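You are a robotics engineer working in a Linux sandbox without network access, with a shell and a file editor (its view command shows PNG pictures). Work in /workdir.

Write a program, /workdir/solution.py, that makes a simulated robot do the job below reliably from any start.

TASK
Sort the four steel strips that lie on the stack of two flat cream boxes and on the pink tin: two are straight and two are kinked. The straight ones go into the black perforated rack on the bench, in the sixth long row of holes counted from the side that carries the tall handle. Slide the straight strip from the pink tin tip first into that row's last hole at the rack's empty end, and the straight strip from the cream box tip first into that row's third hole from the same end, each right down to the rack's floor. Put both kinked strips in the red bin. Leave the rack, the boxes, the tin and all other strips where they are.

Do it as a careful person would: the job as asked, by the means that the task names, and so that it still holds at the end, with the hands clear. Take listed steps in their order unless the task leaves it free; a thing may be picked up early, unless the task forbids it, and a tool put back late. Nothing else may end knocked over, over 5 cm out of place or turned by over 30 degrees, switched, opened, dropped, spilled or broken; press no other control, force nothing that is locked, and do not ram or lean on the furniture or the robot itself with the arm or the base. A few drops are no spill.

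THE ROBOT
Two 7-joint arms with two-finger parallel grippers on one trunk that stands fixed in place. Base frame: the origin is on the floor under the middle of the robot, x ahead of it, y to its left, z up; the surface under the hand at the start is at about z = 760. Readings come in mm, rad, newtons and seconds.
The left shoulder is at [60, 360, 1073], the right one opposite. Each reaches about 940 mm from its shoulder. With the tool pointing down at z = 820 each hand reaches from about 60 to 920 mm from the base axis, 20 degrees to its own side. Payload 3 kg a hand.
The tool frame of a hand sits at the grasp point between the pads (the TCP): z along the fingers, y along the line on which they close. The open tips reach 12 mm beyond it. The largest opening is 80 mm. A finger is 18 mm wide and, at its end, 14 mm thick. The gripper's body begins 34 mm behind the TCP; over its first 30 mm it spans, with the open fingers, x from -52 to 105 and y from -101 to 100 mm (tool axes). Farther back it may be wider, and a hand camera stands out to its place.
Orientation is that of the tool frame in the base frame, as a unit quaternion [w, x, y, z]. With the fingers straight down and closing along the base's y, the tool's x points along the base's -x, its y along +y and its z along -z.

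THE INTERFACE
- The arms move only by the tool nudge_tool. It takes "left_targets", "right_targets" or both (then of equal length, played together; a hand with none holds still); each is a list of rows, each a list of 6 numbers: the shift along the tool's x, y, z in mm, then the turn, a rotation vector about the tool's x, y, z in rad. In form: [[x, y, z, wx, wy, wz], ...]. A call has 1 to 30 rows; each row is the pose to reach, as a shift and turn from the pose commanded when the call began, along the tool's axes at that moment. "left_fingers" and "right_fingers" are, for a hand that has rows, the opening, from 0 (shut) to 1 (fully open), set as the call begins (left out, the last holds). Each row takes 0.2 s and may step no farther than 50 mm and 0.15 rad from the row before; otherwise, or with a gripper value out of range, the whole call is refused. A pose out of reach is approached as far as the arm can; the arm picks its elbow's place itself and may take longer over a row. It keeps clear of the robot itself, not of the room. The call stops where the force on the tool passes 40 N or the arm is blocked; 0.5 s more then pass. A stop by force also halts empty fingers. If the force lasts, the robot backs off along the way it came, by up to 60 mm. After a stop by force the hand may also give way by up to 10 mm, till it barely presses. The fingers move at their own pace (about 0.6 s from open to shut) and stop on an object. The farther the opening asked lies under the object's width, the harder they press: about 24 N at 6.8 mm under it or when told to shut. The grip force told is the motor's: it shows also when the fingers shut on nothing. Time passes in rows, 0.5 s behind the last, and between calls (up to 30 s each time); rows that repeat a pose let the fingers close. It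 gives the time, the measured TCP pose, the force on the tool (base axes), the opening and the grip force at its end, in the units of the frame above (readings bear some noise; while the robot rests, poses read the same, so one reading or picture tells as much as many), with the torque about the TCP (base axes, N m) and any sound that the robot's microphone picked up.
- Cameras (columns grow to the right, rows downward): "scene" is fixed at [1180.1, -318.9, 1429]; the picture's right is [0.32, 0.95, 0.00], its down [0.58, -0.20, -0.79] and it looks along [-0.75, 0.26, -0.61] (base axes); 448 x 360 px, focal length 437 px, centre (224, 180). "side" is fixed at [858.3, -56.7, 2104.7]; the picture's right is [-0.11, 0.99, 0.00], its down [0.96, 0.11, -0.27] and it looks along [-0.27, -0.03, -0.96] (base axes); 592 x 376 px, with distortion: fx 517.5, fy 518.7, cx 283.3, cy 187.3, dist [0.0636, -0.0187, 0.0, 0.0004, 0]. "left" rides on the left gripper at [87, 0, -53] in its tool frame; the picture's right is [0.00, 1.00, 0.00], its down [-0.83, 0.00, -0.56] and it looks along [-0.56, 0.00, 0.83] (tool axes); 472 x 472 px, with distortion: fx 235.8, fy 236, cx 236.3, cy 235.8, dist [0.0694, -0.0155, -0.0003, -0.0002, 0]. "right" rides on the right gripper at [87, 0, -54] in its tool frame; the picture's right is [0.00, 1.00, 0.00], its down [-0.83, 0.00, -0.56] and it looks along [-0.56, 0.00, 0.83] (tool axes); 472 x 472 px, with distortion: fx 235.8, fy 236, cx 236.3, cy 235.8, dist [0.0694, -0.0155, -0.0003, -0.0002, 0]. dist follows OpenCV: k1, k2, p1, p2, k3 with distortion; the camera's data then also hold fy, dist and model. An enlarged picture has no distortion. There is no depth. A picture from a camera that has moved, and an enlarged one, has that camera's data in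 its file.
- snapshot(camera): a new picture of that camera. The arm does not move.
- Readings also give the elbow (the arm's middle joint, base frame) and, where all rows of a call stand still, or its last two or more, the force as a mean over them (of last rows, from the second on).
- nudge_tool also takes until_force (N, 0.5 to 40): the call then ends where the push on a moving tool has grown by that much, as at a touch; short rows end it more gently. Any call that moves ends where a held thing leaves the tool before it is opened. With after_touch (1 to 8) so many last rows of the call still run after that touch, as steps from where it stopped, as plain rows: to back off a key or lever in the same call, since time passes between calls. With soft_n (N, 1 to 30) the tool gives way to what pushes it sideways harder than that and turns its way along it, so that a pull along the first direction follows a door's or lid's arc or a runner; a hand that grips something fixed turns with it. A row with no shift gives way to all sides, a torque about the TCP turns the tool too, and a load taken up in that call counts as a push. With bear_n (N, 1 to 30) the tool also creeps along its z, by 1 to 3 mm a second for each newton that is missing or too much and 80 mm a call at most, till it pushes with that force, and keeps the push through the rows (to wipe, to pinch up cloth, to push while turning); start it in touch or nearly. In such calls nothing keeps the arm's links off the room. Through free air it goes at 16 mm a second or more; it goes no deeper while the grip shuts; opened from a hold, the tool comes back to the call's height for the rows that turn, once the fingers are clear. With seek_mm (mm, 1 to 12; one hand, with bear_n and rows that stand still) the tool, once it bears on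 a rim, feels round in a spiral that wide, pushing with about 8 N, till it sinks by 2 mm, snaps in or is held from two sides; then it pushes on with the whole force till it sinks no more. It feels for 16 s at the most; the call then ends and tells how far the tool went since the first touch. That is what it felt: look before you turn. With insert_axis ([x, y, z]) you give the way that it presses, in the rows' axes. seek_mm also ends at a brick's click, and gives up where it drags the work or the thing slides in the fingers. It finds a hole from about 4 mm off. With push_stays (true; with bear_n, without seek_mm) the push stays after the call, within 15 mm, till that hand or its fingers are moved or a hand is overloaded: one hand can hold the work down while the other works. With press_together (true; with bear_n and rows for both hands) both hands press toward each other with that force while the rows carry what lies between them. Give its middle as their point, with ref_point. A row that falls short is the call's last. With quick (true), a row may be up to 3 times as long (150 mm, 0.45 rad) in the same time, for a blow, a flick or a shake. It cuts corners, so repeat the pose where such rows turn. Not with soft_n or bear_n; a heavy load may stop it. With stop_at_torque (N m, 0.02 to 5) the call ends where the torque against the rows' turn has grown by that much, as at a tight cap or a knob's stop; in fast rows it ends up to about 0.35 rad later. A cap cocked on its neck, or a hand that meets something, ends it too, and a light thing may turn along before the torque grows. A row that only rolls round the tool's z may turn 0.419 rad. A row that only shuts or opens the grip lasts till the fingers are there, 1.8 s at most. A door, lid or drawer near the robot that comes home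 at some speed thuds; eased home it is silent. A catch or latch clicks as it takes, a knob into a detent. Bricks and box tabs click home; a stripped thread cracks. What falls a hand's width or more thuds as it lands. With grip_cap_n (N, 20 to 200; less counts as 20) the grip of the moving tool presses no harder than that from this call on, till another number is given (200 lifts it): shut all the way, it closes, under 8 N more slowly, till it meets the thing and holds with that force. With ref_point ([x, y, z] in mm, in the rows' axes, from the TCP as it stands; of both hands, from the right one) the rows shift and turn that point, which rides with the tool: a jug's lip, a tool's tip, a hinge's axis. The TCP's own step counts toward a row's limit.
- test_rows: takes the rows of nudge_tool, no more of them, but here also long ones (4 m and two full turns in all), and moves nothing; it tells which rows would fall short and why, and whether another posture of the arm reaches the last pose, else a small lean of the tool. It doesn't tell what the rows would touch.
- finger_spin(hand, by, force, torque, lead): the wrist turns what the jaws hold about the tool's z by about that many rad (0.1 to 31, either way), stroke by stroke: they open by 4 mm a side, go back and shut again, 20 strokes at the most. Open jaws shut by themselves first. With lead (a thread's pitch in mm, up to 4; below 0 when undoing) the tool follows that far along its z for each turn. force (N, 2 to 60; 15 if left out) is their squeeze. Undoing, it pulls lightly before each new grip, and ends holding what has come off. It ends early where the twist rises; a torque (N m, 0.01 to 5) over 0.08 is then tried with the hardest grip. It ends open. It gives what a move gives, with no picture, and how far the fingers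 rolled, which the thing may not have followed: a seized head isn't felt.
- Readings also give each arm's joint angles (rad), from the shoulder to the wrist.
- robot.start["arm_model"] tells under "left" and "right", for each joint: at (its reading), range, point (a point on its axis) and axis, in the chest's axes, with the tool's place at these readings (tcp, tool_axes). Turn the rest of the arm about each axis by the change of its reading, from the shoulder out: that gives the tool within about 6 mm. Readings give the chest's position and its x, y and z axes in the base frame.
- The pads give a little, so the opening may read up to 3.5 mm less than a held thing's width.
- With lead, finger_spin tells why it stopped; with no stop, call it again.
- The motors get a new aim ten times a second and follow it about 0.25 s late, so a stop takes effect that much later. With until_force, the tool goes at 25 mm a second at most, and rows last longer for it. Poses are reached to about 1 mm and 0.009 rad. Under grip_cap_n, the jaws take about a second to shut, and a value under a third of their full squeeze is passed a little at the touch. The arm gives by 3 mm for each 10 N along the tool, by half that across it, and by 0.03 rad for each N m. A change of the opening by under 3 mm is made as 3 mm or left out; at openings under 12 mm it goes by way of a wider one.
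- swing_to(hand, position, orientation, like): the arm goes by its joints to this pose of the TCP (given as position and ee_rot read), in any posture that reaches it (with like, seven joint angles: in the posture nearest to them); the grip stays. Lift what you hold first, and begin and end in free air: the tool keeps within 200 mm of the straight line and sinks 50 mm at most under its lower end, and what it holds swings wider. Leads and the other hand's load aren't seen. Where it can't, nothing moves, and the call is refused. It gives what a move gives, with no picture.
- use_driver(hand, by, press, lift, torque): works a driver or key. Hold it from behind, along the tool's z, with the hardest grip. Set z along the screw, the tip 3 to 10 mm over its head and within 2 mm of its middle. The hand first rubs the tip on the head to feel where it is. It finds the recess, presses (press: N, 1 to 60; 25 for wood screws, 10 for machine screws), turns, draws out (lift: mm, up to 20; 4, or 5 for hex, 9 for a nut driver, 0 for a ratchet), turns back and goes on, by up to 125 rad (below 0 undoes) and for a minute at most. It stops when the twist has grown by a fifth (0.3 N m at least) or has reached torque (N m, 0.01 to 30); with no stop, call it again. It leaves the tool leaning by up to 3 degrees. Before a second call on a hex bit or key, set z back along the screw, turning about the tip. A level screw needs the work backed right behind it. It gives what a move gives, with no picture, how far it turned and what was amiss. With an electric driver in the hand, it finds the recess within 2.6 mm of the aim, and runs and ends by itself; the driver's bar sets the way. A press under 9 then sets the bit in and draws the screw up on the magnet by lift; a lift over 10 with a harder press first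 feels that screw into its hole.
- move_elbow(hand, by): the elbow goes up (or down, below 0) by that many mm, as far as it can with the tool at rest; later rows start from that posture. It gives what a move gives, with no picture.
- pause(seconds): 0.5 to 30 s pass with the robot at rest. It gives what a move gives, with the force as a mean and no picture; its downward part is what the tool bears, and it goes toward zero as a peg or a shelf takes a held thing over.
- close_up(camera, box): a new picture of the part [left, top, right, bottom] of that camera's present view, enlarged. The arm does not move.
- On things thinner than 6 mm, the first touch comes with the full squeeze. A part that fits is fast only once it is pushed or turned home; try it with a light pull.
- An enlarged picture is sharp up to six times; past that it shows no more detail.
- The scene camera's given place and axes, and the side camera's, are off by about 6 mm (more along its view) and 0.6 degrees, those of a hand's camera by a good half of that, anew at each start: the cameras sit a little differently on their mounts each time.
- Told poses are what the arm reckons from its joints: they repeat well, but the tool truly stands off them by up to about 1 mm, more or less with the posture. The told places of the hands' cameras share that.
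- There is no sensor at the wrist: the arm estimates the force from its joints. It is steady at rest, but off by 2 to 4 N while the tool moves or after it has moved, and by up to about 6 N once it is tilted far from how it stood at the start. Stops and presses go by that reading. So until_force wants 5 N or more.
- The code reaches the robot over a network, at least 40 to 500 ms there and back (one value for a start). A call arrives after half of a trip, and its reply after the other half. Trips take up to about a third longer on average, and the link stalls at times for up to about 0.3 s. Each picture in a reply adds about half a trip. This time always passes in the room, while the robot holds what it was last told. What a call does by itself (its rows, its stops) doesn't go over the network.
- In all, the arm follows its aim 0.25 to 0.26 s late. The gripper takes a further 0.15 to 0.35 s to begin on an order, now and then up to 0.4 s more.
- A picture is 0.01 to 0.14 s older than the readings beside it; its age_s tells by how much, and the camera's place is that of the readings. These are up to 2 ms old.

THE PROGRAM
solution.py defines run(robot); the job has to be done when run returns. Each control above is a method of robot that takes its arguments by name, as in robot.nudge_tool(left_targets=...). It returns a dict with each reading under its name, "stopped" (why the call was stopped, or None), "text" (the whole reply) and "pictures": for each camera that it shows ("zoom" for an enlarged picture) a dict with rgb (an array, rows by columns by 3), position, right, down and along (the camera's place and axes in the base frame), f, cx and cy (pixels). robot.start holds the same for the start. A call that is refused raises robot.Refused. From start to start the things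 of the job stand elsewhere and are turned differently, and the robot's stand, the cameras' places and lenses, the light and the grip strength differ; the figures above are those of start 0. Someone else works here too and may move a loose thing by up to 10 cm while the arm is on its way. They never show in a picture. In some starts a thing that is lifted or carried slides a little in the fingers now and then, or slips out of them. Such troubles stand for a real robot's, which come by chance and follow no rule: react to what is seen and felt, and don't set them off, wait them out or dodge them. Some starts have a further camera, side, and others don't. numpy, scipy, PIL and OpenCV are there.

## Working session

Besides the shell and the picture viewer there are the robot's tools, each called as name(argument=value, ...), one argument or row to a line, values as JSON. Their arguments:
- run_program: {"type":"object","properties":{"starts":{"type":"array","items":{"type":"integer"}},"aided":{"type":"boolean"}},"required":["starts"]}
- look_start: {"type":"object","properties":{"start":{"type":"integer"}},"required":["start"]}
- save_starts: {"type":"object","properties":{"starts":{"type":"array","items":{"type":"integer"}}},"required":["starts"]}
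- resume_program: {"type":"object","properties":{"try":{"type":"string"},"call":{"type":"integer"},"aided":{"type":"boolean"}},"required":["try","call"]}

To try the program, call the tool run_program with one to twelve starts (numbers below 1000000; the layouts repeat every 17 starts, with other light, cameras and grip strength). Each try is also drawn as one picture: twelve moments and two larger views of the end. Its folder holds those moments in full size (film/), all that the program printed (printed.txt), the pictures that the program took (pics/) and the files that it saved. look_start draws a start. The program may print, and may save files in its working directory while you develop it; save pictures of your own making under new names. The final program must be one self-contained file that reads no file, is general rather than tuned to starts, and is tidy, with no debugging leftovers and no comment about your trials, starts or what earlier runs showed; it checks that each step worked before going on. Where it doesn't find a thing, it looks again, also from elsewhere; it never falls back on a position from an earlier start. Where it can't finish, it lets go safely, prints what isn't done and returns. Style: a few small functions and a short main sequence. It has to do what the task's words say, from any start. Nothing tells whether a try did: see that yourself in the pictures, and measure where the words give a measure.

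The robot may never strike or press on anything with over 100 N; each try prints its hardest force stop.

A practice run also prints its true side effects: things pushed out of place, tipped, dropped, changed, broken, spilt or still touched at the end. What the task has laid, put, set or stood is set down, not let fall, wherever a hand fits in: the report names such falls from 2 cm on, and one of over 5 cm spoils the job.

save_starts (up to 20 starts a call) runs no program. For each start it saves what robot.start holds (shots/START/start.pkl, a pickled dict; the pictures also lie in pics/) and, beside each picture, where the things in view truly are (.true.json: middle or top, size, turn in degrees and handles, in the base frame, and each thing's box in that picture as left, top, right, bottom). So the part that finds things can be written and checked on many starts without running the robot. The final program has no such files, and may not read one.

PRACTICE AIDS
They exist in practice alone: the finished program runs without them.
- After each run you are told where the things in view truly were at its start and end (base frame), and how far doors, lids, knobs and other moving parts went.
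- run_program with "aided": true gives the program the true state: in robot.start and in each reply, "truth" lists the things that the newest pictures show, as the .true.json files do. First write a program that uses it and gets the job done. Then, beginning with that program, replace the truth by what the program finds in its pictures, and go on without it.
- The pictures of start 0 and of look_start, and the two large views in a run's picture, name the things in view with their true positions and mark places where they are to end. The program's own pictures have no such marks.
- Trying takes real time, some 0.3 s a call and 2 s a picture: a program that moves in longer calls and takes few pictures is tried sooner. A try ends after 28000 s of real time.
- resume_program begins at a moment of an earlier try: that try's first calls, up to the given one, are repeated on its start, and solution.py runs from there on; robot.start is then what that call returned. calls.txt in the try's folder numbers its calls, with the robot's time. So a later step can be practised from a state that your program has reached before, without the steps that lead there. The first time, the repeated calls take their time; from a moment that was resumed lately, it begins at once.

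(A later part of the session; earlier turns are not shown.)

View /workdir/v/all_left.png

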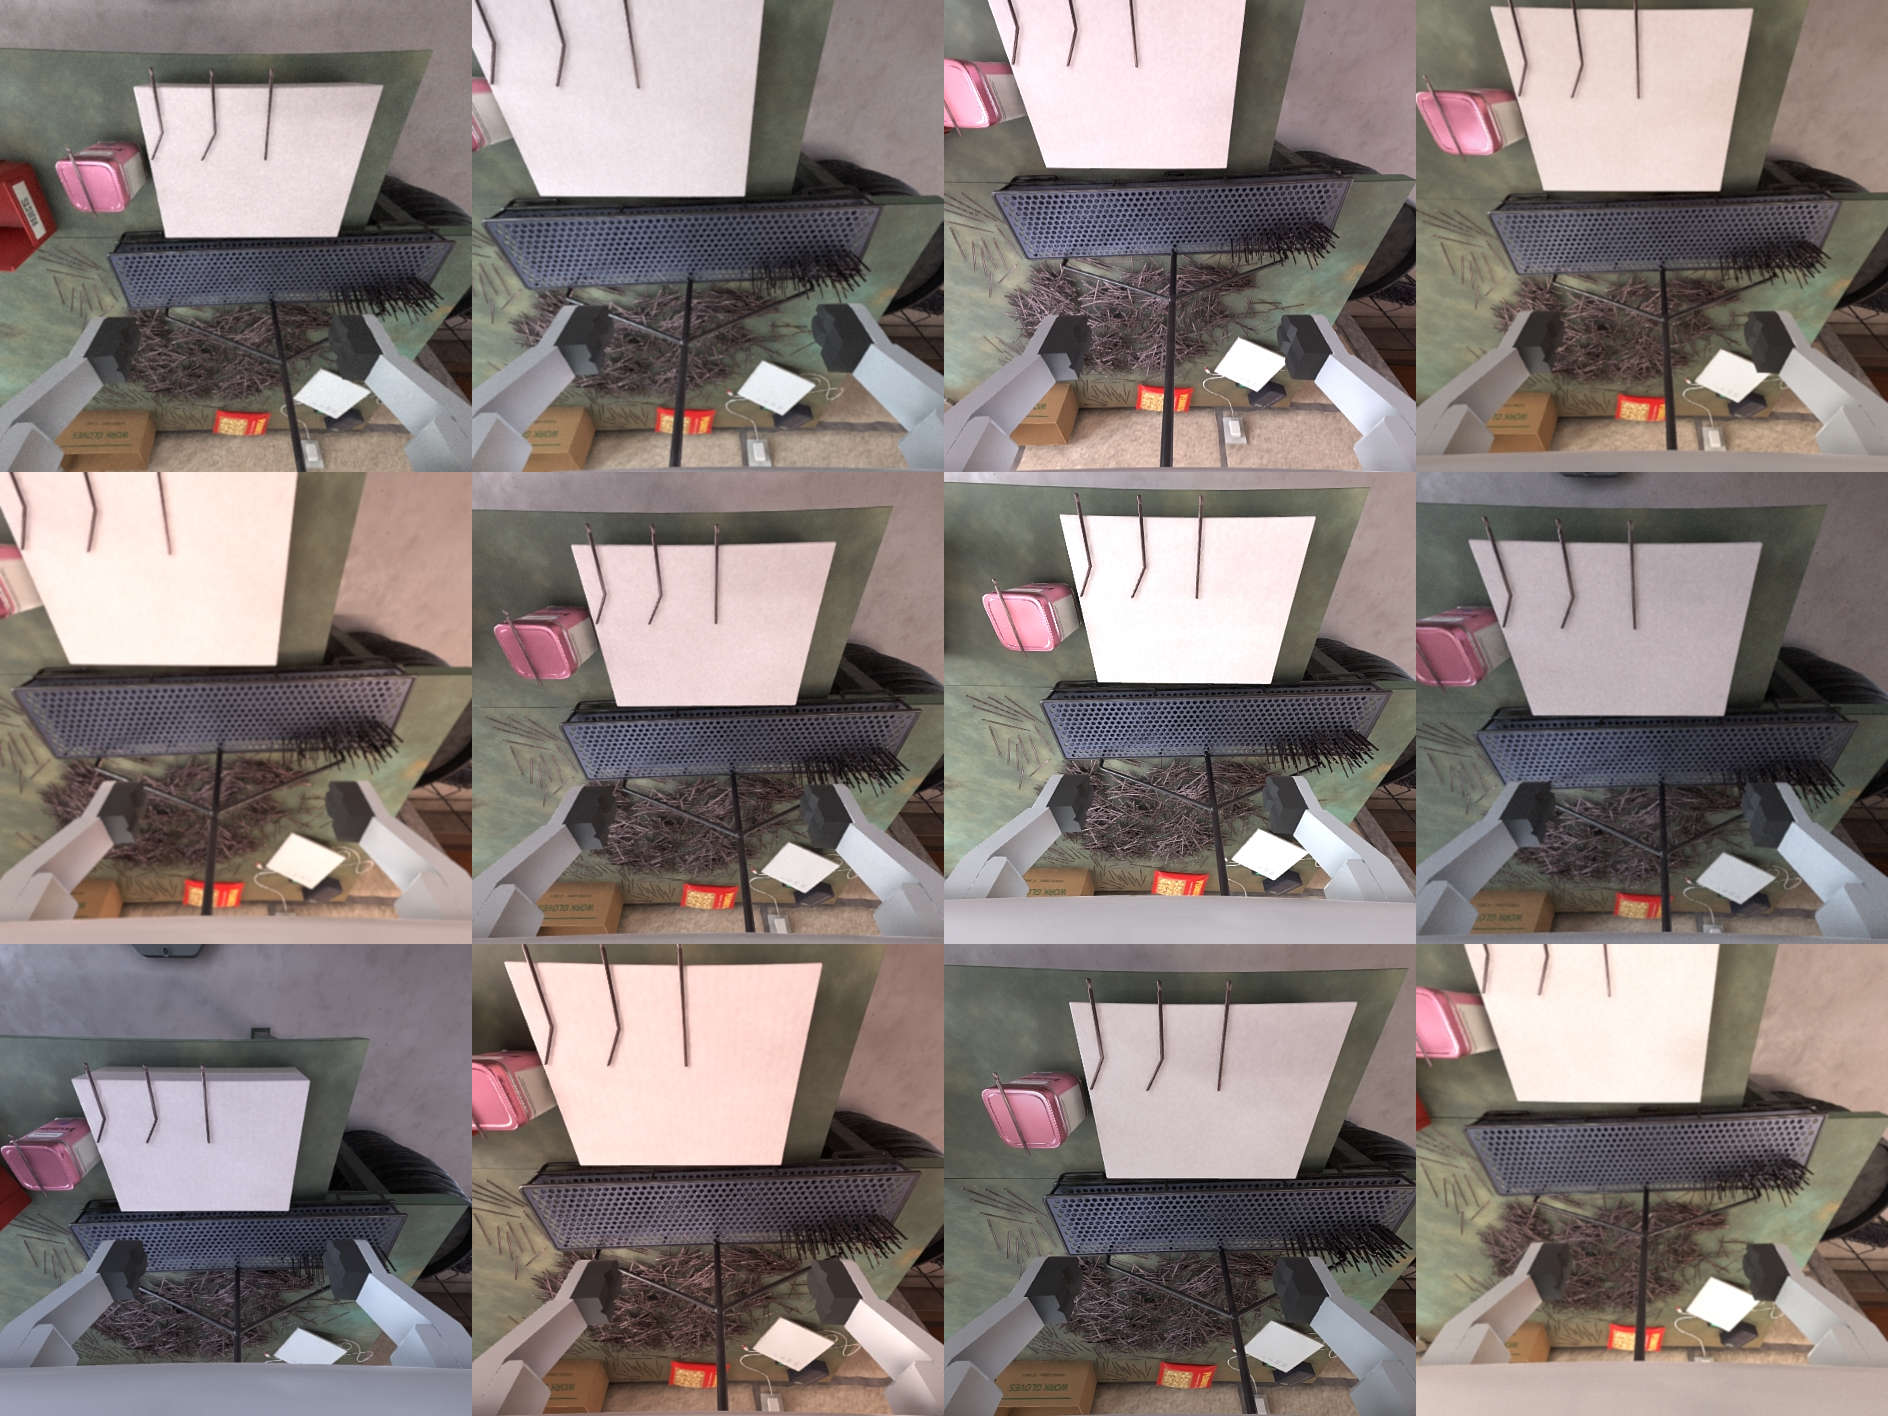

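View /workdir/v/all_side.png

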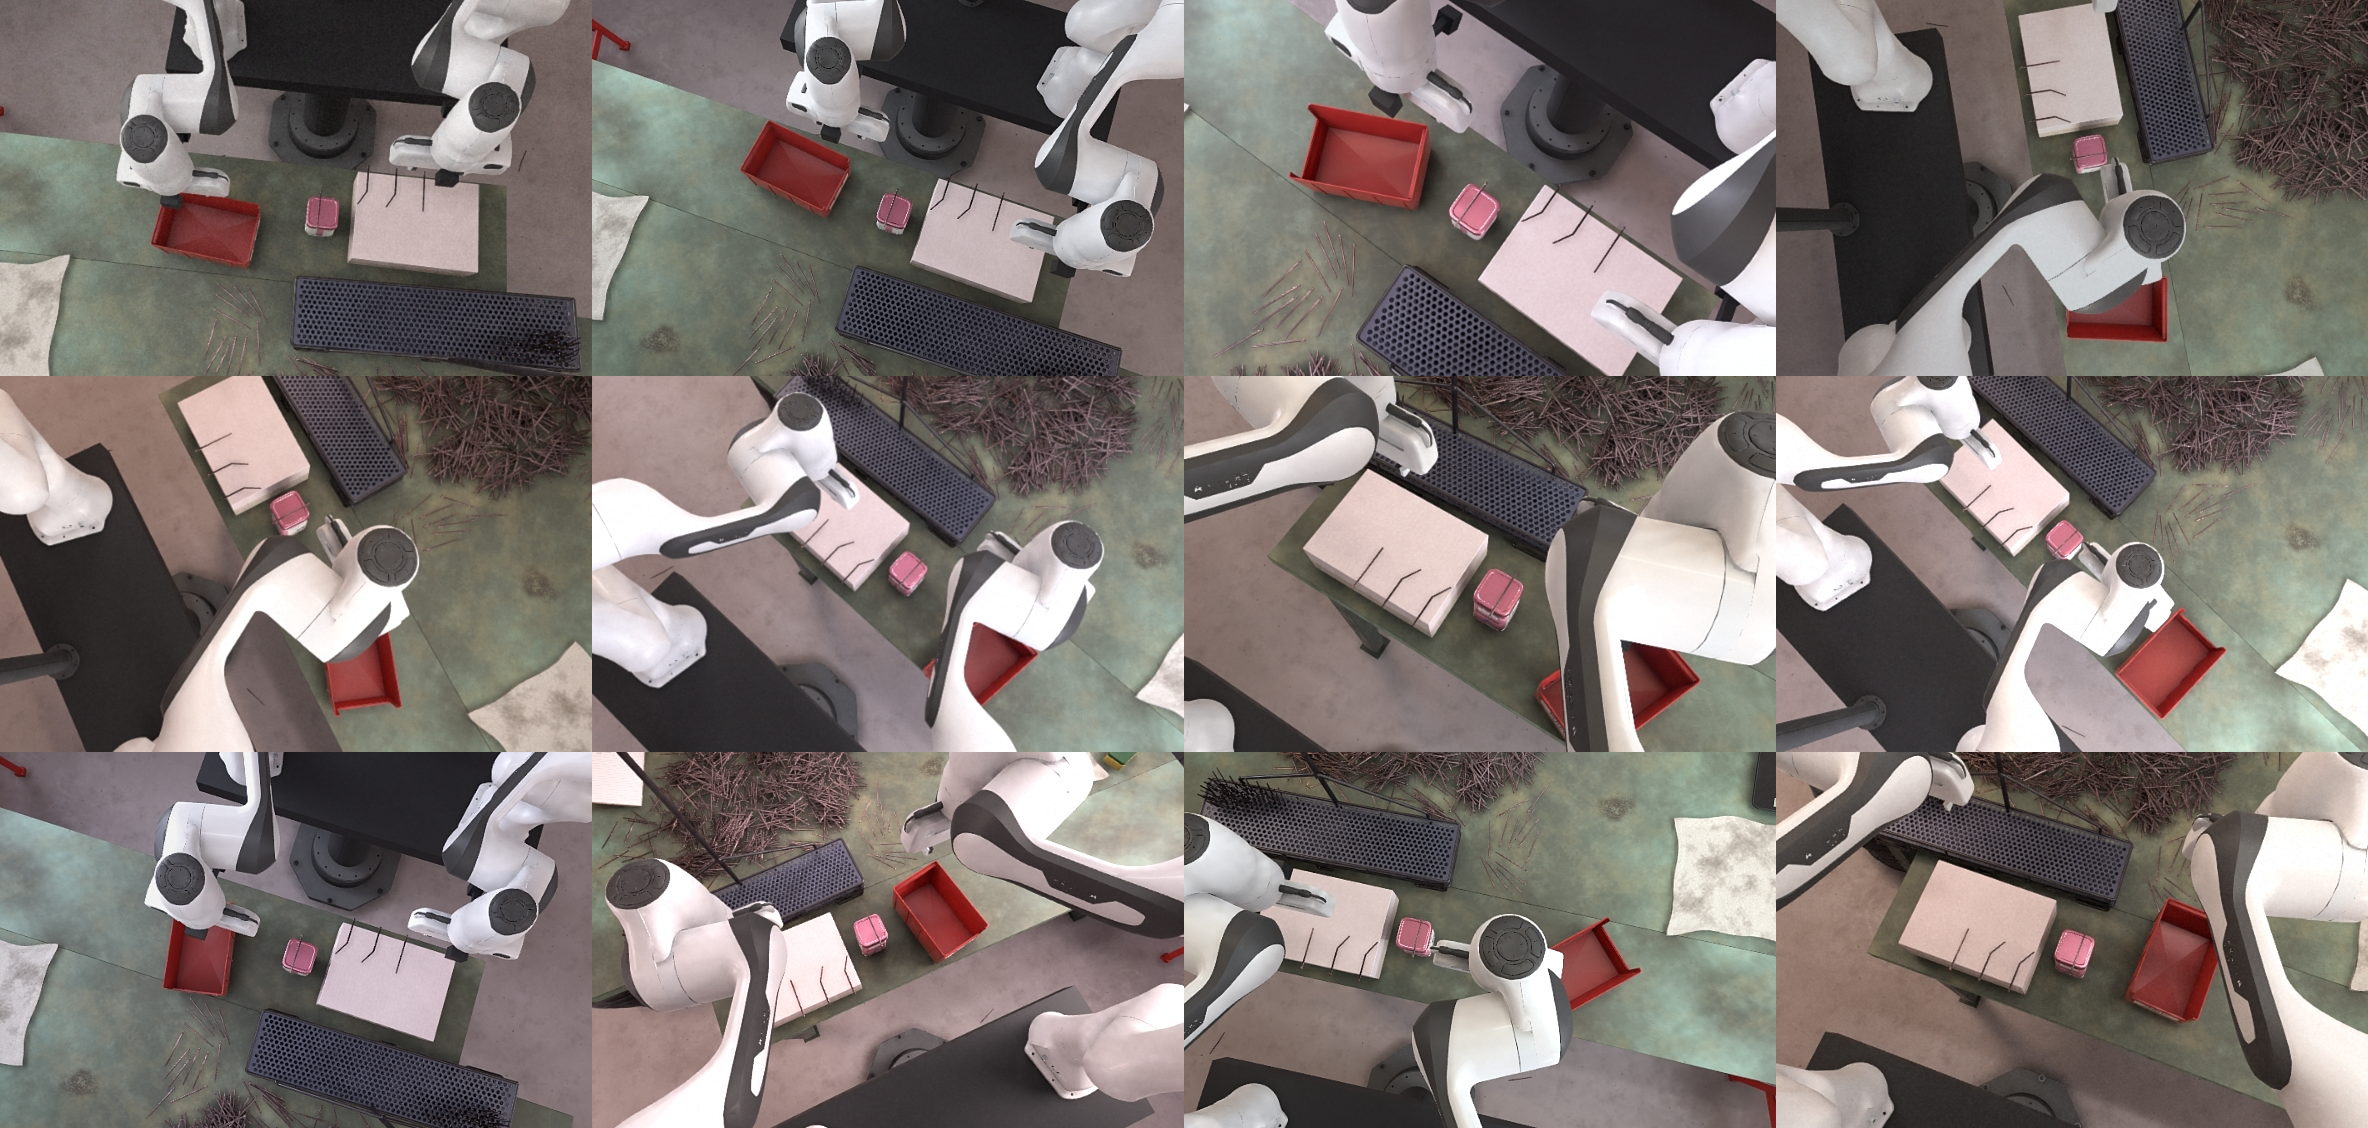

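View /workdir/v/all_scene.png

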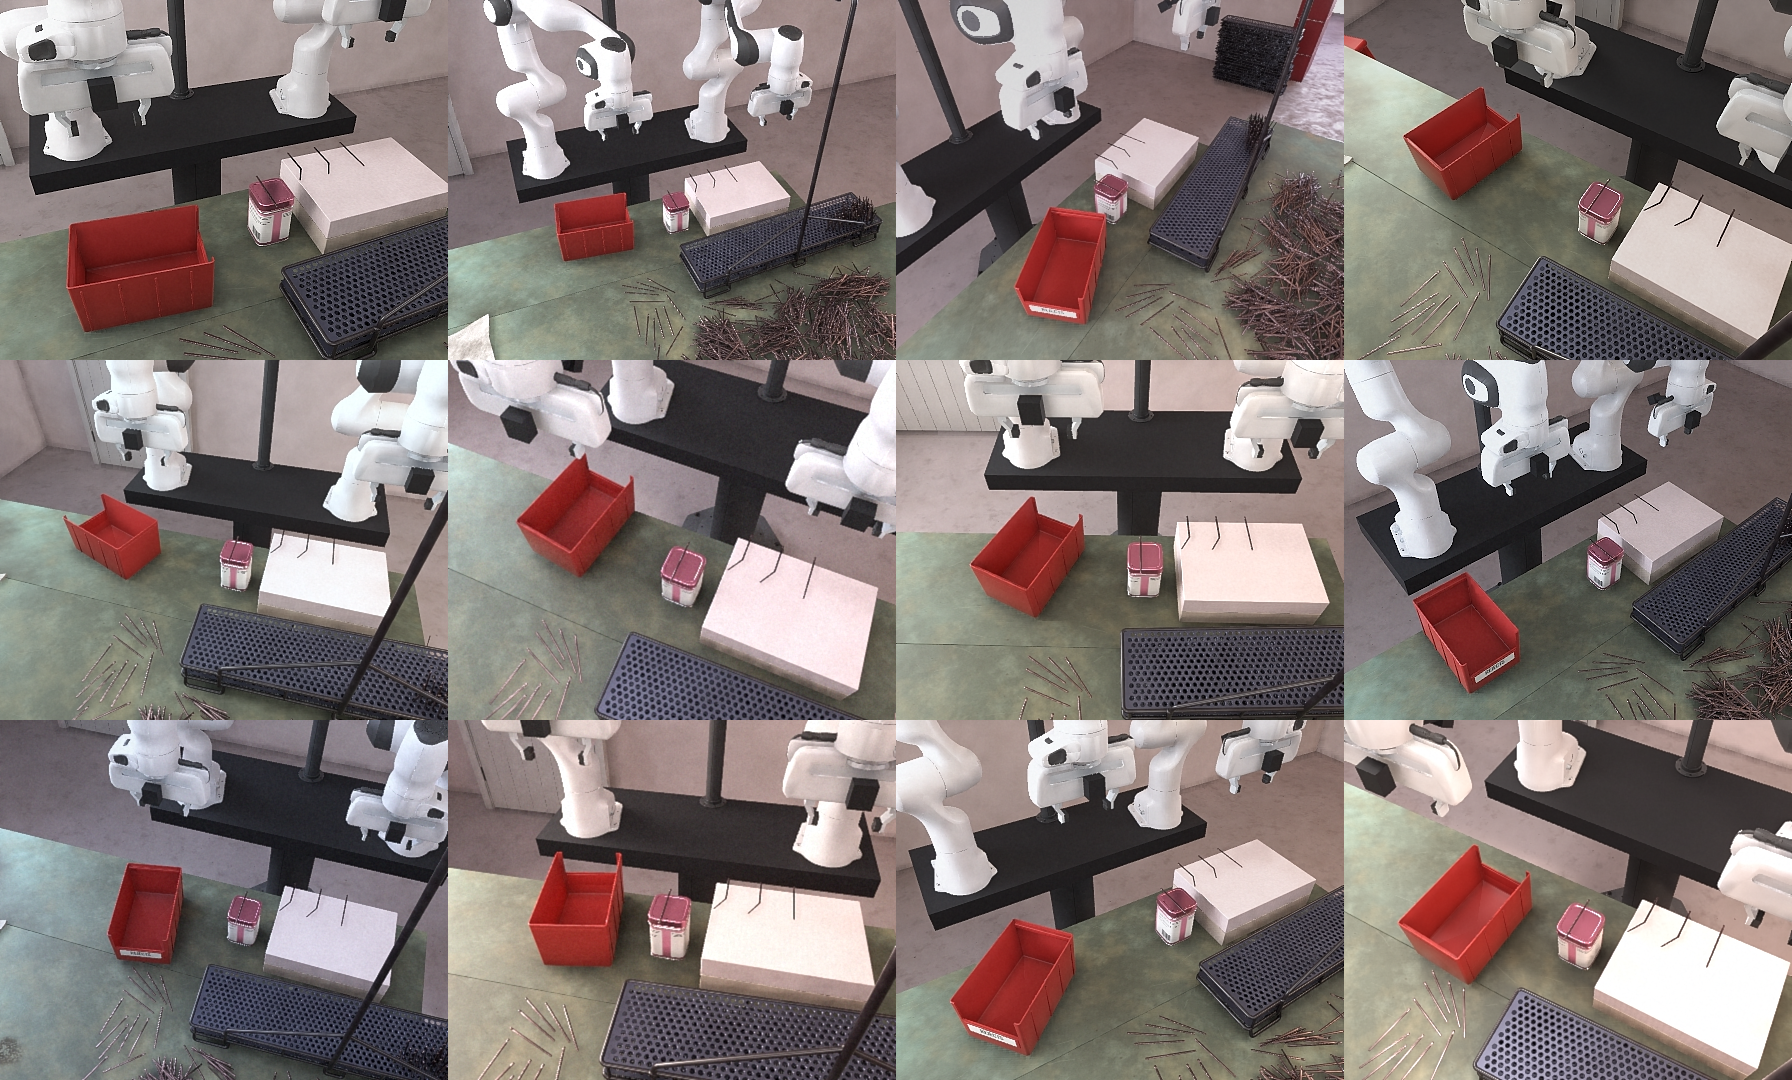

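```bash
cd /workdir; cat > base.py <<'E'
import numpy as np, cv2, pickle
from scipy.spatial.transform import Rotation as Rot
def unit(v):
    v=np.asarray(v,float); return v/np.linalg.norm(v)
def q2R(q): return Rot.from_quat([q[1],q[2],q[3],q[0]]).as_matrix()
def R2q(R):
    x,y,z,w=Rot.from_matrix(R).as_quat(); return [float(w),float(x),float(y),float(z)]
DOWN=np.diag([-1.,1,-1])
def ori(yaw=0,lean=0,flip=False):
    R=Rot.from_euler('ZY',[yaw,-lean],degrees=True).as_matrix()@DOWN
    return R@np.diag([-1.,-1,1]) if flip else R
class Arm:
    def __init__(s,robot,side):
        s.r=robot; s.side=side; s.take(robot.start); s.cp,s.cR=s.p,s.R
    def take(s,rep):
        s.rep=rep; s.p=np.array(rep[s.side+'_position']); s.R=q2R(rep[s.side+'_ee_rot']); return rep
    def swing(s,p,R,like=None):
        kw={} if like is None else dict(like=list(map(float,like)))
        s.take(s.r.swing_to(hand=s.side,position=list(map(float,p)),orientation=R2q(R),**kw)); s.cp,s.cR=s.p,s.R
        s.log('swing',p,R)
    def log(s,w,p,R):
        print(w,s.side,'t',s.rep['time_s'],'err',np.round(s.p-p,1),np.round(Rot.from_matrix(R.T@s.R).as_rotvec(),3),s.rep['stopped'],s.rep[s.side+'_joint angles'],s.rep[s.side+'_contact_force'],s.rep[s.side+'_grip_width'],list(s.rep.get('pictures',{})))
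    def move(s,p,R=None,step=40,turn=0.12,hold=0,fingers=None,**kw):
        R=s.R if R is None else R
        d=s.R.T@(np.array(p)-s.p); w=Rot.from_matrix(s.R.T@R).as_rotvec()
        n=int(max(1,np.ceil(np.linalg.norm(d)/step),np.ceil(np.linalg.norm(w)/turn)))
        rows=[list(map(float,np.r_[d,w]*min(1,(i+1)/n))) for i in range(n+hold)]
        kw[s.side+'_targets']=rows
        if fingers is not None: kw[s.side+'_fingers']=fingers
        s.take(s.r.nudge_tool(**kw)); s.log('move',p,R); return s.rep
def proj(c,P):
    d=np.atleast_2d(P)-c['position']; z=d@c['along']; x=d@c['right']/z; y=d@c['down']/z
    k=c.get('dist')
    if k is not None:
        r=x*x+y*y; g=1+k[0]*r+k[1]*r*r+k[4]*r**3
        x,y=x*g+2*k[2]*x*y+k[3]*(r+2*x*x),y*g+k[2]*(r+2*y*y)+2*k[3]*x*y
    return np.c_[c['cx']+c['f']*x,c['cy']+c.get('fy',c['f'])*y]
def zoom(robot,cam,pic,P,half):
    u,v=proj(pic,P)[0]
    return robot.close_up(camera=cam,box=[float(u-half),float(v-half),float(u+half),float(v+half)])
E
cat base.py > solution.py; cat >> solution.py <<'E'
def run(robot):
    L,R=Arm(robot,'left'),Arm(robot,'right')
    rep=L.move([470,205,950],ori(0,-20)); print(rep['text'])
    pic=robot.snapshot(camera='left')['pictures']['left']
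    r=zoom(robot,'left',pic,[484,245,857],100); print(r['text']); print({k:v for k,v in r['pictures']['zoom'].items() if k!='rgb'},r['pictures']['zoom']['rgb'].shape)
    zoom(robot,'left',pic,[440,245,857],40)
    zoom(robot,'left',pic,[530,245,857],40)
    zoom(robot,'left',pic,[484,165,857],100)
    R.move([780,-40,920],ori(0,0))
    pic=robot.snapshot(camera='right')['pictures']['right']
    zoom(robot,'right',pic,[817,-20,820],40)
    zoom(robot,'right',pic,[800,-10,820],130)
    R.move([780,-150,900],ori(70,20))
    pic=robot.snapshot(camera='right')['pictures']['right']
    zoom(robot,'right',pic,[817,-40,800],100)
    R.move([560,-10,980],ori(0,-20))
    pic=robot.snapshot(camera='right')['pictures']['right']
    zoom(robot,'right',pic,[567,-10,877],100)
E
```

```text
(no output)
```

run_program(
  starts=[0],
  aided=true,
)

```text
start 0: the program ran to its end; ended at 15 s after 16 calls; force stops 0; side effects: none; picture: runs/002_start0/film.png
truly, at the start (base frame, mm): steel strip middle [567.0, -10.0, 877.0], turned 0.0 degrees; rack hole 48 in row 6 top [817.0, -29.0, 790.0], turned -88.0 degrees; steel strip middle [484.0, 245.0, 857.0], turned 0.0 degrees; rack hole 46 in row 6 top [816.0, -3.0, 790.0], turned -88.0 degrees; kinked reject strip middle [484.0, 95.0, 857.0], turned 0.0 degrees; red reject bin middle [633.0, -279.0, 822.0], turned 174.0 degrees; kinked reject strip middle [484.0, 165.0, 857.0], turned 0.0 degrees; flat packing box middle [560.0, 230.0, 832.0], turned -90.0 degrees; lid middle [570.0, 0.0, 867.0], turned -90.0 degrees; flat packing box middle [560.0, 230.0, 784.0], turned -90.0 degrees; perforated coating rack middle [796.0, 284.0, 1189.0], turned -88.0 degrees; tea tin middle [570.0, 0.0, 816.0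], turned -90.0 degrees; steel strip middle [786.0, -204.0, 761.0], turned 57.0 degrees; steel strip middle [809.0, -201.0, 761.0], turned 64.0 degrees; steel strip middle [795.0, -166.0, 761.0], turned 49.0 degrees; steel strip middle [800.0, -138.0, 761.0], turned 36.0 degrees
truly, at the end (base frame, mm): steel strip middle [567.0, -10.0, 877.0], turned 0.0 degrees; rack hole 48 in row 6 top [817.0, -29.0, 790.0], turned -88.0 degrees; steel strip middle [484.0, 245.0, 857.0], turned 0.0 degrees; rack hole 46 in row 6 top [816.0, -3.0, 790.0], turned -88.0 degrees; kinked reject strip middle [484.0, 95.0, 857.0], turned 0.0 degrees; red reject bin middle [633.0, -279.0, 822.0], turned 174.0 degrees; kinked reject strip middle [484.0, 165.0, 857.0], turned 0.0 degrees; lid middle [570.0, 0.0, 867.0], turned -90.0 degrees; flat packing box middle [560.0, 230.0, 832.0], turned -90.0 degrees; tea tin middle [570.0, 0.0, 816.0], turned -90.0 degrees; flat packing box middle [560.0, 230.0, 784.0], turned -90.0 degrees; steel strip middle [800.0, -138.0, 761.0], turned 36.0 degrees; perforated coating rack middle [796.0, 284.0, 1189.0], turned -88.0 degrees; steel strip middle [795.0, -166.0, 761.0], turned 49.0 degrees; steel strip middle [786.0, -204.0, 761.0], turned 57.0 degrees; steel strip middle [809.0, -201.0, 761.0], turned 64.0 degrees
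move left t 1.9 err [-0.1 -0.3 -0.1] [0.006 0.001 0.001] None [0.202, 0.03, 0.117, 2.325, 0.122, 1.121, 0.25] [-0.8, -0.6, 1.1] 79.9 []
time_s: 1.9
left_position: [469.9, 204.7, 949.9]
left_ee_rot: [-0.174, 0.0, 0.985, -0.003]
left_contact_force: [-0.8, -0.6, 1.1]
left_torque: [0.08, -0.22, 0.05]
left_grip_width: 79.9
left_gripper_force: 0.0
left_joint angles: [0.202, 0.03, 0.117, 2.325, 0.122, 1.121, 0.25]
left_elbow: [148.0, 332.0, 1386.0]
right_position: [607.7, -296.1, 1111.0]
right_ee_rot: [0.0, 0.0, 1.0, 0.0]
right_contact_force: [-0.2, -1.1, 0.4]
right_torque: [0.22, 0.07, -0.05]
right_grip_width: 79.9
right_gripper_force: 0.1
right_joint angles: [0.084, -0.016, 0.031, 1.983, 0.0, 1.175, 0.117]
right_elbow: [136.9, -350.8, 1389.9]
left joints allow a turn about the tool's z of: [3.84, -1.745]
chest position: [-0.2, 0.0, 1072.9]
chest axes: [[1.0, 0.0, 0.0002], [0.0, 1.0, 0.0], [-0.0002, 0.0, 1.0]]
2.41 times; it has an f, cx and cy of its own
{'position': array([ 407.5,  205.4, 1030.7]), 'right': array([-8.0e-04,  1.0e+00, -3.9e-03]), 'down': array([0.9693, 0.0017, 0.2456]), 'along': array([ 0.2456, -0.0036, -0.9693]), 'f': 567.5, 'cx': 117.4, 'cy': 142.9, 'age_s': 0.103} (472, 472, 3)
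move right t 6.5 err [-0.2  0.1 -0.2] [0.004 0.002 0.002] None [0.365, 1.004, 0.105, 0.901, -0.096, 1.244, 0.454] [0.0, -0.1, -1.9] 79.9 []
move right t 10.7 err [0.1 0.4 0. ] [ 0.001 -0.003 -0.001] None [-0.159, 0.796, 0.499, 1.515, -0.072, 0.714, -1.0] [2.5, -0.2, -1.5] 79.9 []
move right t 14.6 err [ 0.6 -1.4  0.6] [ 0.001 -0.003  0.004] None [0.302, 0.464, 0.3, 1.648, 0.058, 1.339, 0.574] [1.1, -2.1, -1.0] 79.9 []
```

```bash
cd /workdir; ls runs/002_start0 runs/002_start0/pics; cat runs/002_start0/calls.txt | cut -c1-150; cat > mont.py <<'E'
import cv2,numpy as np,sys
def mont(files,out,cols=3,w=None):
    ims=[cv2.imread(f) if isinstance(f,str) else f for f in files]
    H,W=ims[0].shape[:2]
    if w: H,W=int(H*w/W),w
    ims=[cv2.resize(i if i.ndim==3 else cv2.cvtColor(i,8),(W,H),interpolation=cv2.INTER_AREA) for i in ims]
    while len(ims)%cols: ims.append(np.zeros_like(ims[0]))
    cv2.imwrite(out,np.vstack([np.hstack(ims[i:i+cols]) for i in range(0,len(ims),cols)]))
if __name__=='__main__':
    mont(sys.argv[3:],'v/m.png',int(sys.argv[1]),int(sys.argv[2]))
E
python3 mont.py 4 0 $(ls runs/002_start0/pics/*.png | grep -v /000_)
```

```text
runs/002_start0:
calls.txt
film
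film.png
pics
printed.txt
solution.py

runs/002_start0/pics:
000_left.json
000_left.png
000_right.json
000_right.png
000_scene.json
000_scene.png
000_side.json
000_side.png
002_left.json
002_left.png
003_zoom.json
003_zoom.png
004_zoom.json
004_zoom.png
005_zoom.json
005_zoom.png
006_zoom.json
006_zoom.png
009_right.json
009_right.png
010_zoom.json
010_zoom.png
011_zoom.json
011_zoom.png
013_right.json
013_right.png
014_zoom.json
014_zoom.png
017_right.json
017_right.png
018_zoom.json
018_zoom.png
1 1.9 s nudge_tool
2 2.1 s snapshot
3 2.5 s close_up
4 2.9 s close_up
5 3.3 s close_up
6 3.6 s close_up
7 6.5 s nudge_tool
8 6.8 s snapshot
9 7.1 s close_up
10 7.5 s close_up
11 10.7 s nudge_tool
12 10.9 s snapshot
13 11.3 s close_up
14 14.6 s nudge_tool
15 14.9 s snapshot
16 15.2 s close_up
```

View /workdir/v/m.png

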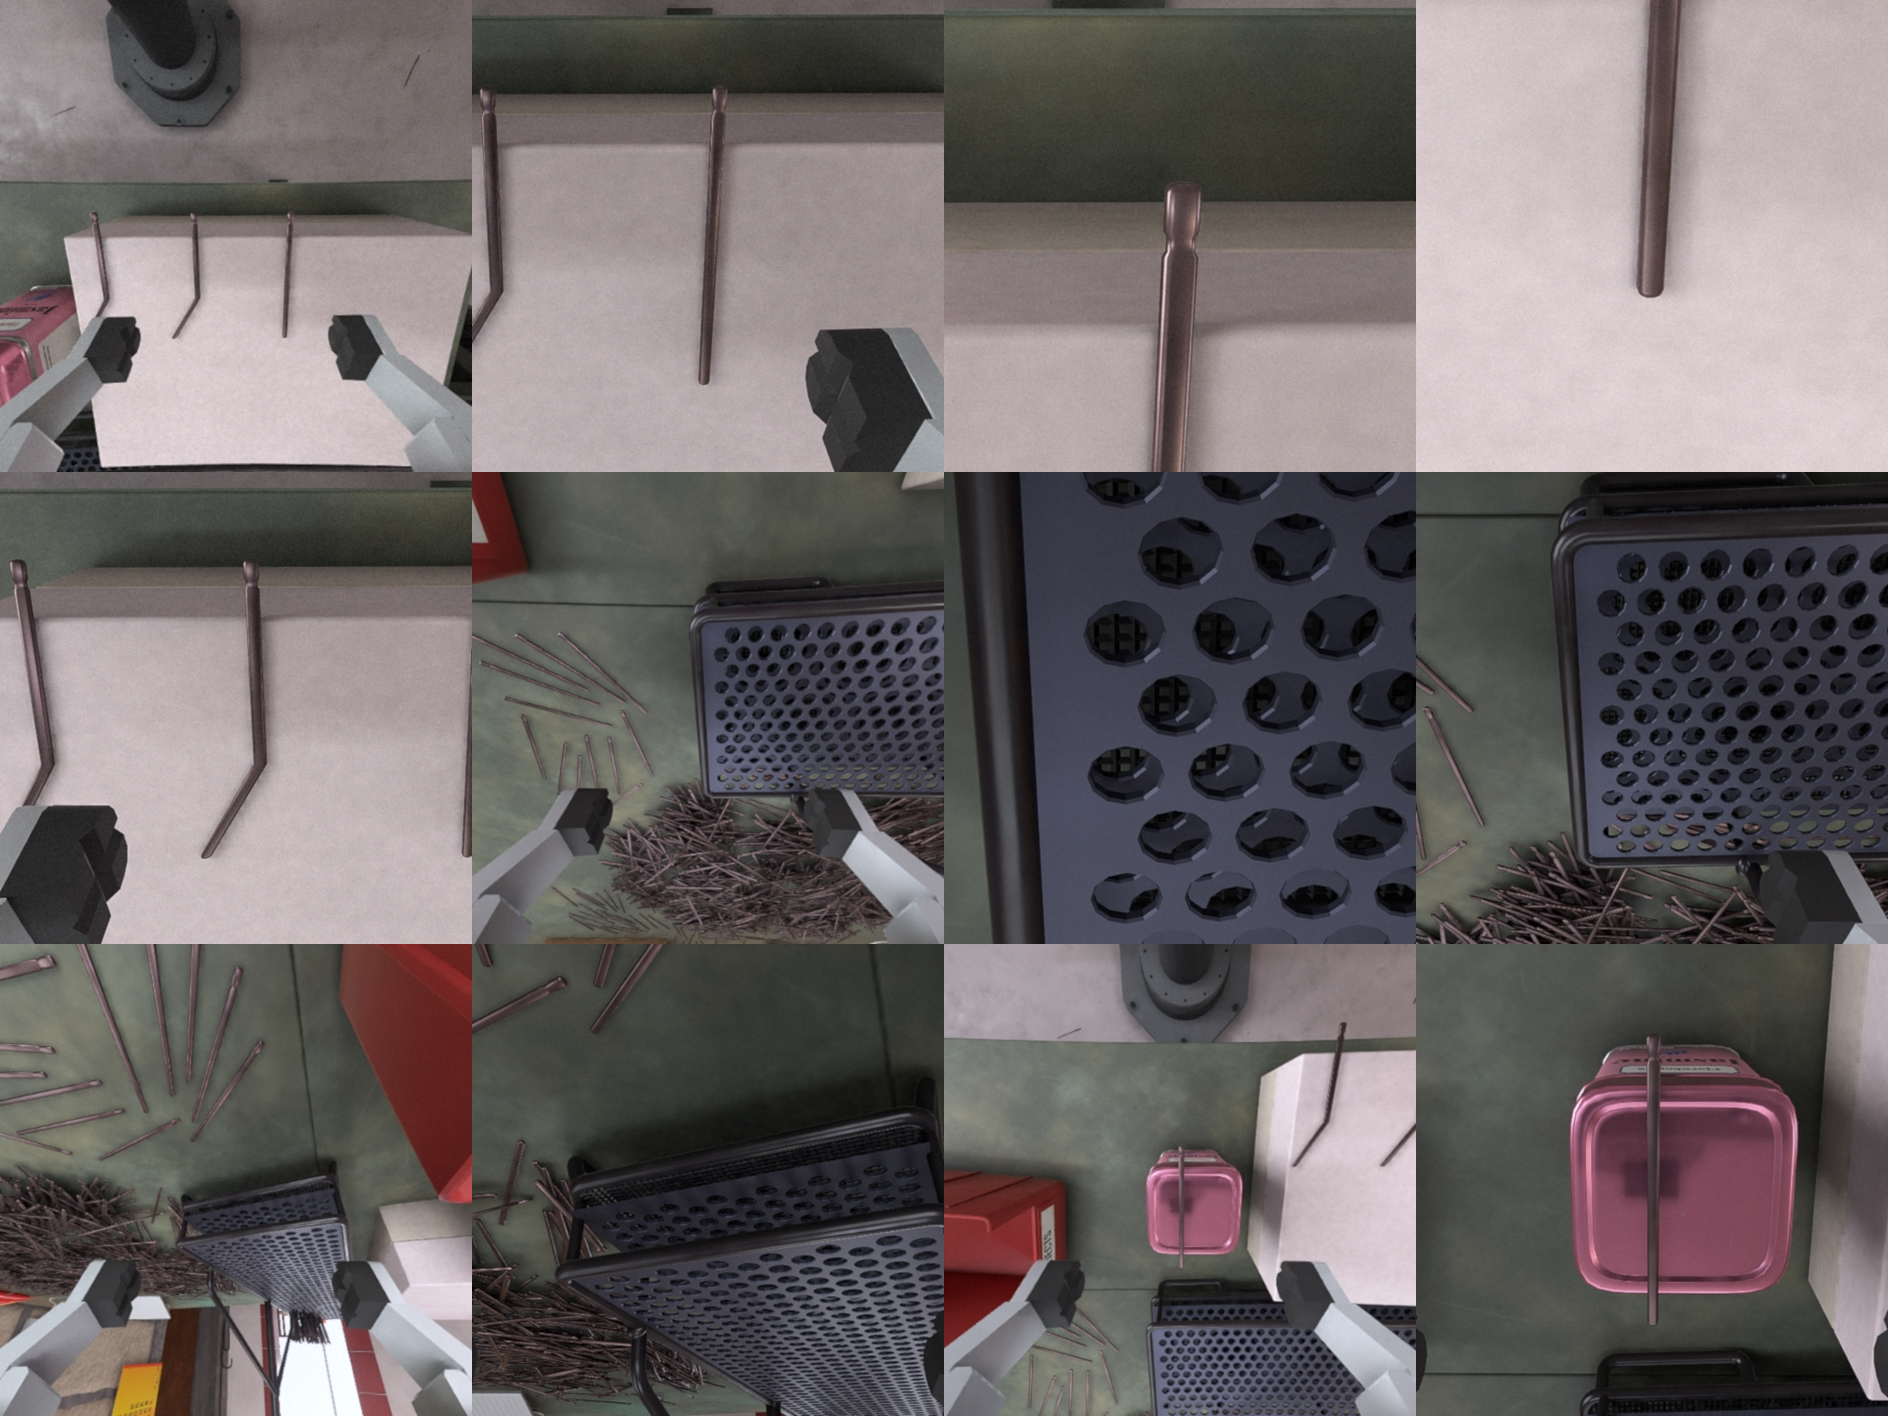

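```bash
cd /workdir; cat > kin.py <<'E'
import numpy as np
from scipy.spatial.transform import Rotation as Rot
from scipy.optimize import least_squares
def rod(a,t):
    K=np.array([[0,-a[2],a[1]],[a[2],0,-a[0]],[-a[1],a[0],0]]); return np.eye(3)+np.sin(t)*K+(1-np.cos(t))*K@K
class Kin:
    def __init__(s,start,side):
        m=start['arm_model'][side]; c=np.array(start['chest position'])
        s.at=np.array(m['at']); s.rng=np.array(m['range']); s.pt=np.array(m['point'])+c
        s.ax=np.array(m['axis']); s.ax/=np.linalg.norm(s.ax,axis=1)[:,None]; s.tcp=np.array(m['tcp'])+c; s.R=np.array(m['tool_axes']).T
    def fk(s,q):
        R=np.eye(3); t=np.zeros(3); P=[];A=[]
        for i in range(7):
            P.append(R@s.pt[i]+t); A.append(R@s.ax[i])
            R=R@rod(s.ax[i],q[i]-s.at[i]); t=P[-1]-R@s.pt[i]
        return R@s.tcp+t,R@s.R,np.array(P),np.array(A)
    def ik(s,p,R,q,it=60):
        q=np.array(q,float); mid=s.rng.mean(1); half=(s.rng[:,1]-s.rng[:,0])/2
        for k in range(it):
            p0,R0,P,A=s.fk(q)
            e=np.r_[(p-p0)/300,Rot.from_matrix(R@R0.T).as_rotvec()]
            J=np.c_[np.cross(A,p0-P)/300,A].T
            Ji=J.T@np.linalg.inv(J@J.T+1e-3*np.eye(6))
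            g=-0.3*((q-mid)/half)**5 if k<it-10 else np.zeros(7)
            d=Ji@(e-J@g)+g
            q=np.clip(q+d/max(1,np.abs(d).max()/0.4),*s.rng.T)
        return q,np.linalg.norm(e)<3e-3
    def margin(s,q): return min((q-s.rng[:,0]).min(),(s.rng[:,1]-q).min())
    def best(s,p,R,n=12):
        rs=np.random.RandomState(0); out=[]
        for i in range(n):
            q0=np.array([0,0.3,0,2,0,1.2,-0.8])+rs.uniform(-1,1,7)*[1,.5,1,.5,2,1,2.5]
            q,ok=s.ik(np.array(p,float),R,q0)
            if ok and s.fk(q)[2][3][2]>1050: out.append((s.margin(q),q))
        return sorted(out,key=lambda x:-x[0])
E
cat > t1.py <<'E'
from base import *; from kin import *
np.set_printoptions(precision=2,suppress=True,linewidth=200)
for s in range(17):
    st=pickle.load(open(f'shots/{s}/start.pkl','rb'))
    o=[]
    for h in ['left','right']:
        c=st['pictures'][h]; R=q2R(st[h+'_ee_rot']); o+=[R.T@(c['position']-st[h+'_position']),R.T@c['along']]
    print(s,*o,c['f'],c['cx'],c['dist'][:2])
st=pickle.load(open('shots/0/start.pkl','rb'))
for side in ['left','right']:
    K=Kin(st,side)
    for p in [(390,295,857),(440,195,857),(470,-60,877),(520,40,877)]:
        for a in (45,60):
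            o=K.best(p,ori(0,a,True))
            print(side,p,a,len(o),*( [round(o[0][0],2),o[0][1],K.fk(o[0][1])[2][[3,5]].round().ravel()] if o else []))
E
python3 t1.py
```

```text
0 [ 86.21   0.38 -54.03] [-0.56 -0.    0.83] [ 86.3   0.5 -53.8] [-0.56  0.    0.83] 235.8 236.3 [ 0.07 -0.02]
1 [ 87.5   0.4 -53.3] [-0.56 -0.    0.83] [ 87.    0.3 -53.5] [-0.56 -0.    0.83] 235.8 236.3 [ 0.07 -0.02]
2 [ 86.4  -0.6 -53.9] [-0.56  0.    0.83] [ 86.4  -0.2 -53.5] [-0.56  0.    0.83] 235.8 236.3 [ 0.07 -0.02]
3 [ 87.1  -0.1 -54. ] [-0.56  0.    0.83] [ 86.8   -0.47 -53.5 ] [-0.56  0.    0.83] 235.8 236.3 [ 0.07 -0.02]
4 [ 86.4   0.8 -54. ] [-0.56  0.    0.83] [ 86.7   0.6 -53.7] [-0.56  0.    0.83] 235.8 236.3 [ 0.07 -0.02]
5 [ 85.7  -0.2 -54. ] [-0.56  0.    0.83] [ 86.    0.2 -53.4] [-0.56 -0.    0.83] 235.8 236.3 [ 0.07 -0.02]
6 [ 86.71  -0.6  -53.93] [-0.56 -0.    0.83] [ 86.8  -0.3 -53.5] [-0.56 -0.    0.83] 235.8 236.3 [ 0.07 -0.02]
7 [ 86.4  -0.6 -54.2] [-0.56  0.    0.83] [ 86.39  -0.23 -53.67] [-0.56 -0.    0.83] 235.8 236.3 [ 0.07 -0.02]
8 [ 87.3    0.72 -53.53] [-0.56 -0.    0.83] [ 86.91   0.6  -53.33] [-0.56 -0.    0.83] 235.8 236.3 [ 0.07 -0.02]
9 [ 87.39  -0.57 -54.17] [-0.56  0.    0.83] [ 87.21  -0.3  -53.33] [-0.56 -0.    0.83] 235.8 236.3 [ 0.07 -0.02]
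10 [ 86.72  -0.67 -54.25] [-0.56  0.    0.83] [ 86.5  -0.5 -53.3] [-0.56 -0.    0.83] 235.8 236.3 [ 0.07 -0.02]
11 [ 86.51  -0.58 -53.93] [-0.56  0.    0.83] [ 86.5  -0.2 -53.5] [-0.56  0.    0.83] 235.8 236.3 [ 0.07 -0.02]
12 [ 87.1   -0.67 -53.9 ] [-0.56  0.    0.83] [ 86.61  -0.47 -53.33] [-0.56  0.    0.83] 235.8 236.3 [ 0.07 -0.02]
13 [ 86.51  -0.14 -54.03] [-0.56  0.    0.83] [ 86.2   0.3 -53.3] [-0.56  0.    0.83] 235.8 236.3 [ 0.07 -0.02]
14 [ 86.31   0.4  -53.83] [-0.56  0.    0.83] [ 86.3   0.5 -53.5] [-0.56 -0.    0.83] 235.8 236.3 [ 0.07 -0.02]
15 [ 87.21   0.27 -53.93] [-0.56 -0.    0.83] [ 86.8   0.1 -53.3] [-0.56 -0.    0.83] 235.8 236.3 [ 0.07 -0.02]
16 [ 86.2   0.5 -54.2] [-0.56 -0.    0.83] [ 86.6   0.3 -53.4] [-0.56 -0.    0.83] 235.8 236.3 [ 0.07 -0.02]
left (390, 295, 857) 45 8 0.1 [ 0.71 -0.16 -0.56  2.93 -2.76  0.47 -0.29] [ 104.  380. 1396.  303.  320. 1063.]
left (390, 295, 857) 60 0
left (440, 195, 857) 45 7 0.34 [ 0.48  0.05 -0.05  2.7  -2.41  0.45 -0.37] [ 148.  319. 1385.  352.  227. 1061.]
left (440, 195, 857) 60 5 0.23 [ 0.68  0.07 -0.13  2.8  -2.48  0.82 -0.18] [ 146.  304. 1383.  304.  211. 1035.]
left (470, -60, 877) 45 11 0.82 [ 0.93  0.36 -0.08  2.21 -1.56  0.54 -0.88] [ 176.  213. 1340.  363.    8. 1063.]
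left (470, -60, 877) 60 11 0.8 [ 1.1   0.39 -0.16  2.23 -1.81  0.77 -0.58] [ 160.  193. 1335.  328.  -12. 1044.]
left (520, 40, 877) 45 10 0.74 [ 0.76  0.3  -0.14  2.3  -1.85  0.41 -0.77] [ 191.  251. 1351.  418.  101. 1068.]
left (520, 40, 877) 60 10 0.69 [ 0.94  0.31 -0.22  2.35 -2.1   0.68 -0.44] [ 178.  231. 1349.  381.   78. 1049.]
right (390, 295, 857) 45 9 0.95 [ 1.25  0.78 -0.03  1.57 -1.08  0.83 -1.13] [ 152.  -95. 1240.  270.  215. 1030.]
right (390, 295, 857) 60 9 0.91 [ 1.31  0.82 -0.04  1.56 -1.35  0.99 -0.9 ] [ 138.  -84. 1228.  238.  226. 1008.]
right (440, 195, 857) 45 8 1.13 [ 1.08  0.6  -0.02  1.87 -1.29  0.69 -1.01] [ 177. -143. 1287.  327.  121. 1036.]
right (440, 195, 857) 60 9 1.09 [ 1.21  0.64 -0.09  1.87 -1.54  0.86 -0.75] [ 157. -125. 1278.  293.  135. 1016.]
right (470, -60, 877) 45 10 0.65 [-1.34 -0.49  1.97  2.39 -1.93  0.1  -0.42] [  93. -171. 1337.  380.  -96. 1080.]
right (470, -60, 877) 60 10 0.53 [ 0.91  0.21 -0.13  2.51 -2.1   0.76 -0.41] [ 158. -253. 1366.  331.  -95. 1050.]
right (520, 40, 877) 45 11 0.89 [ 0.89  0.4  -0.14  2.15 -1.6   0.46 -0.91] [ 194. -214. 1332.  412.  -30. 1061.]
right (520, 40, 877) 60 10 0.86 [ 1.07  0.43 -0.25  2.17 -1.89  0.67 -0.57] [ 176. -191. 1327.  378.   -7. 1045.]
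```

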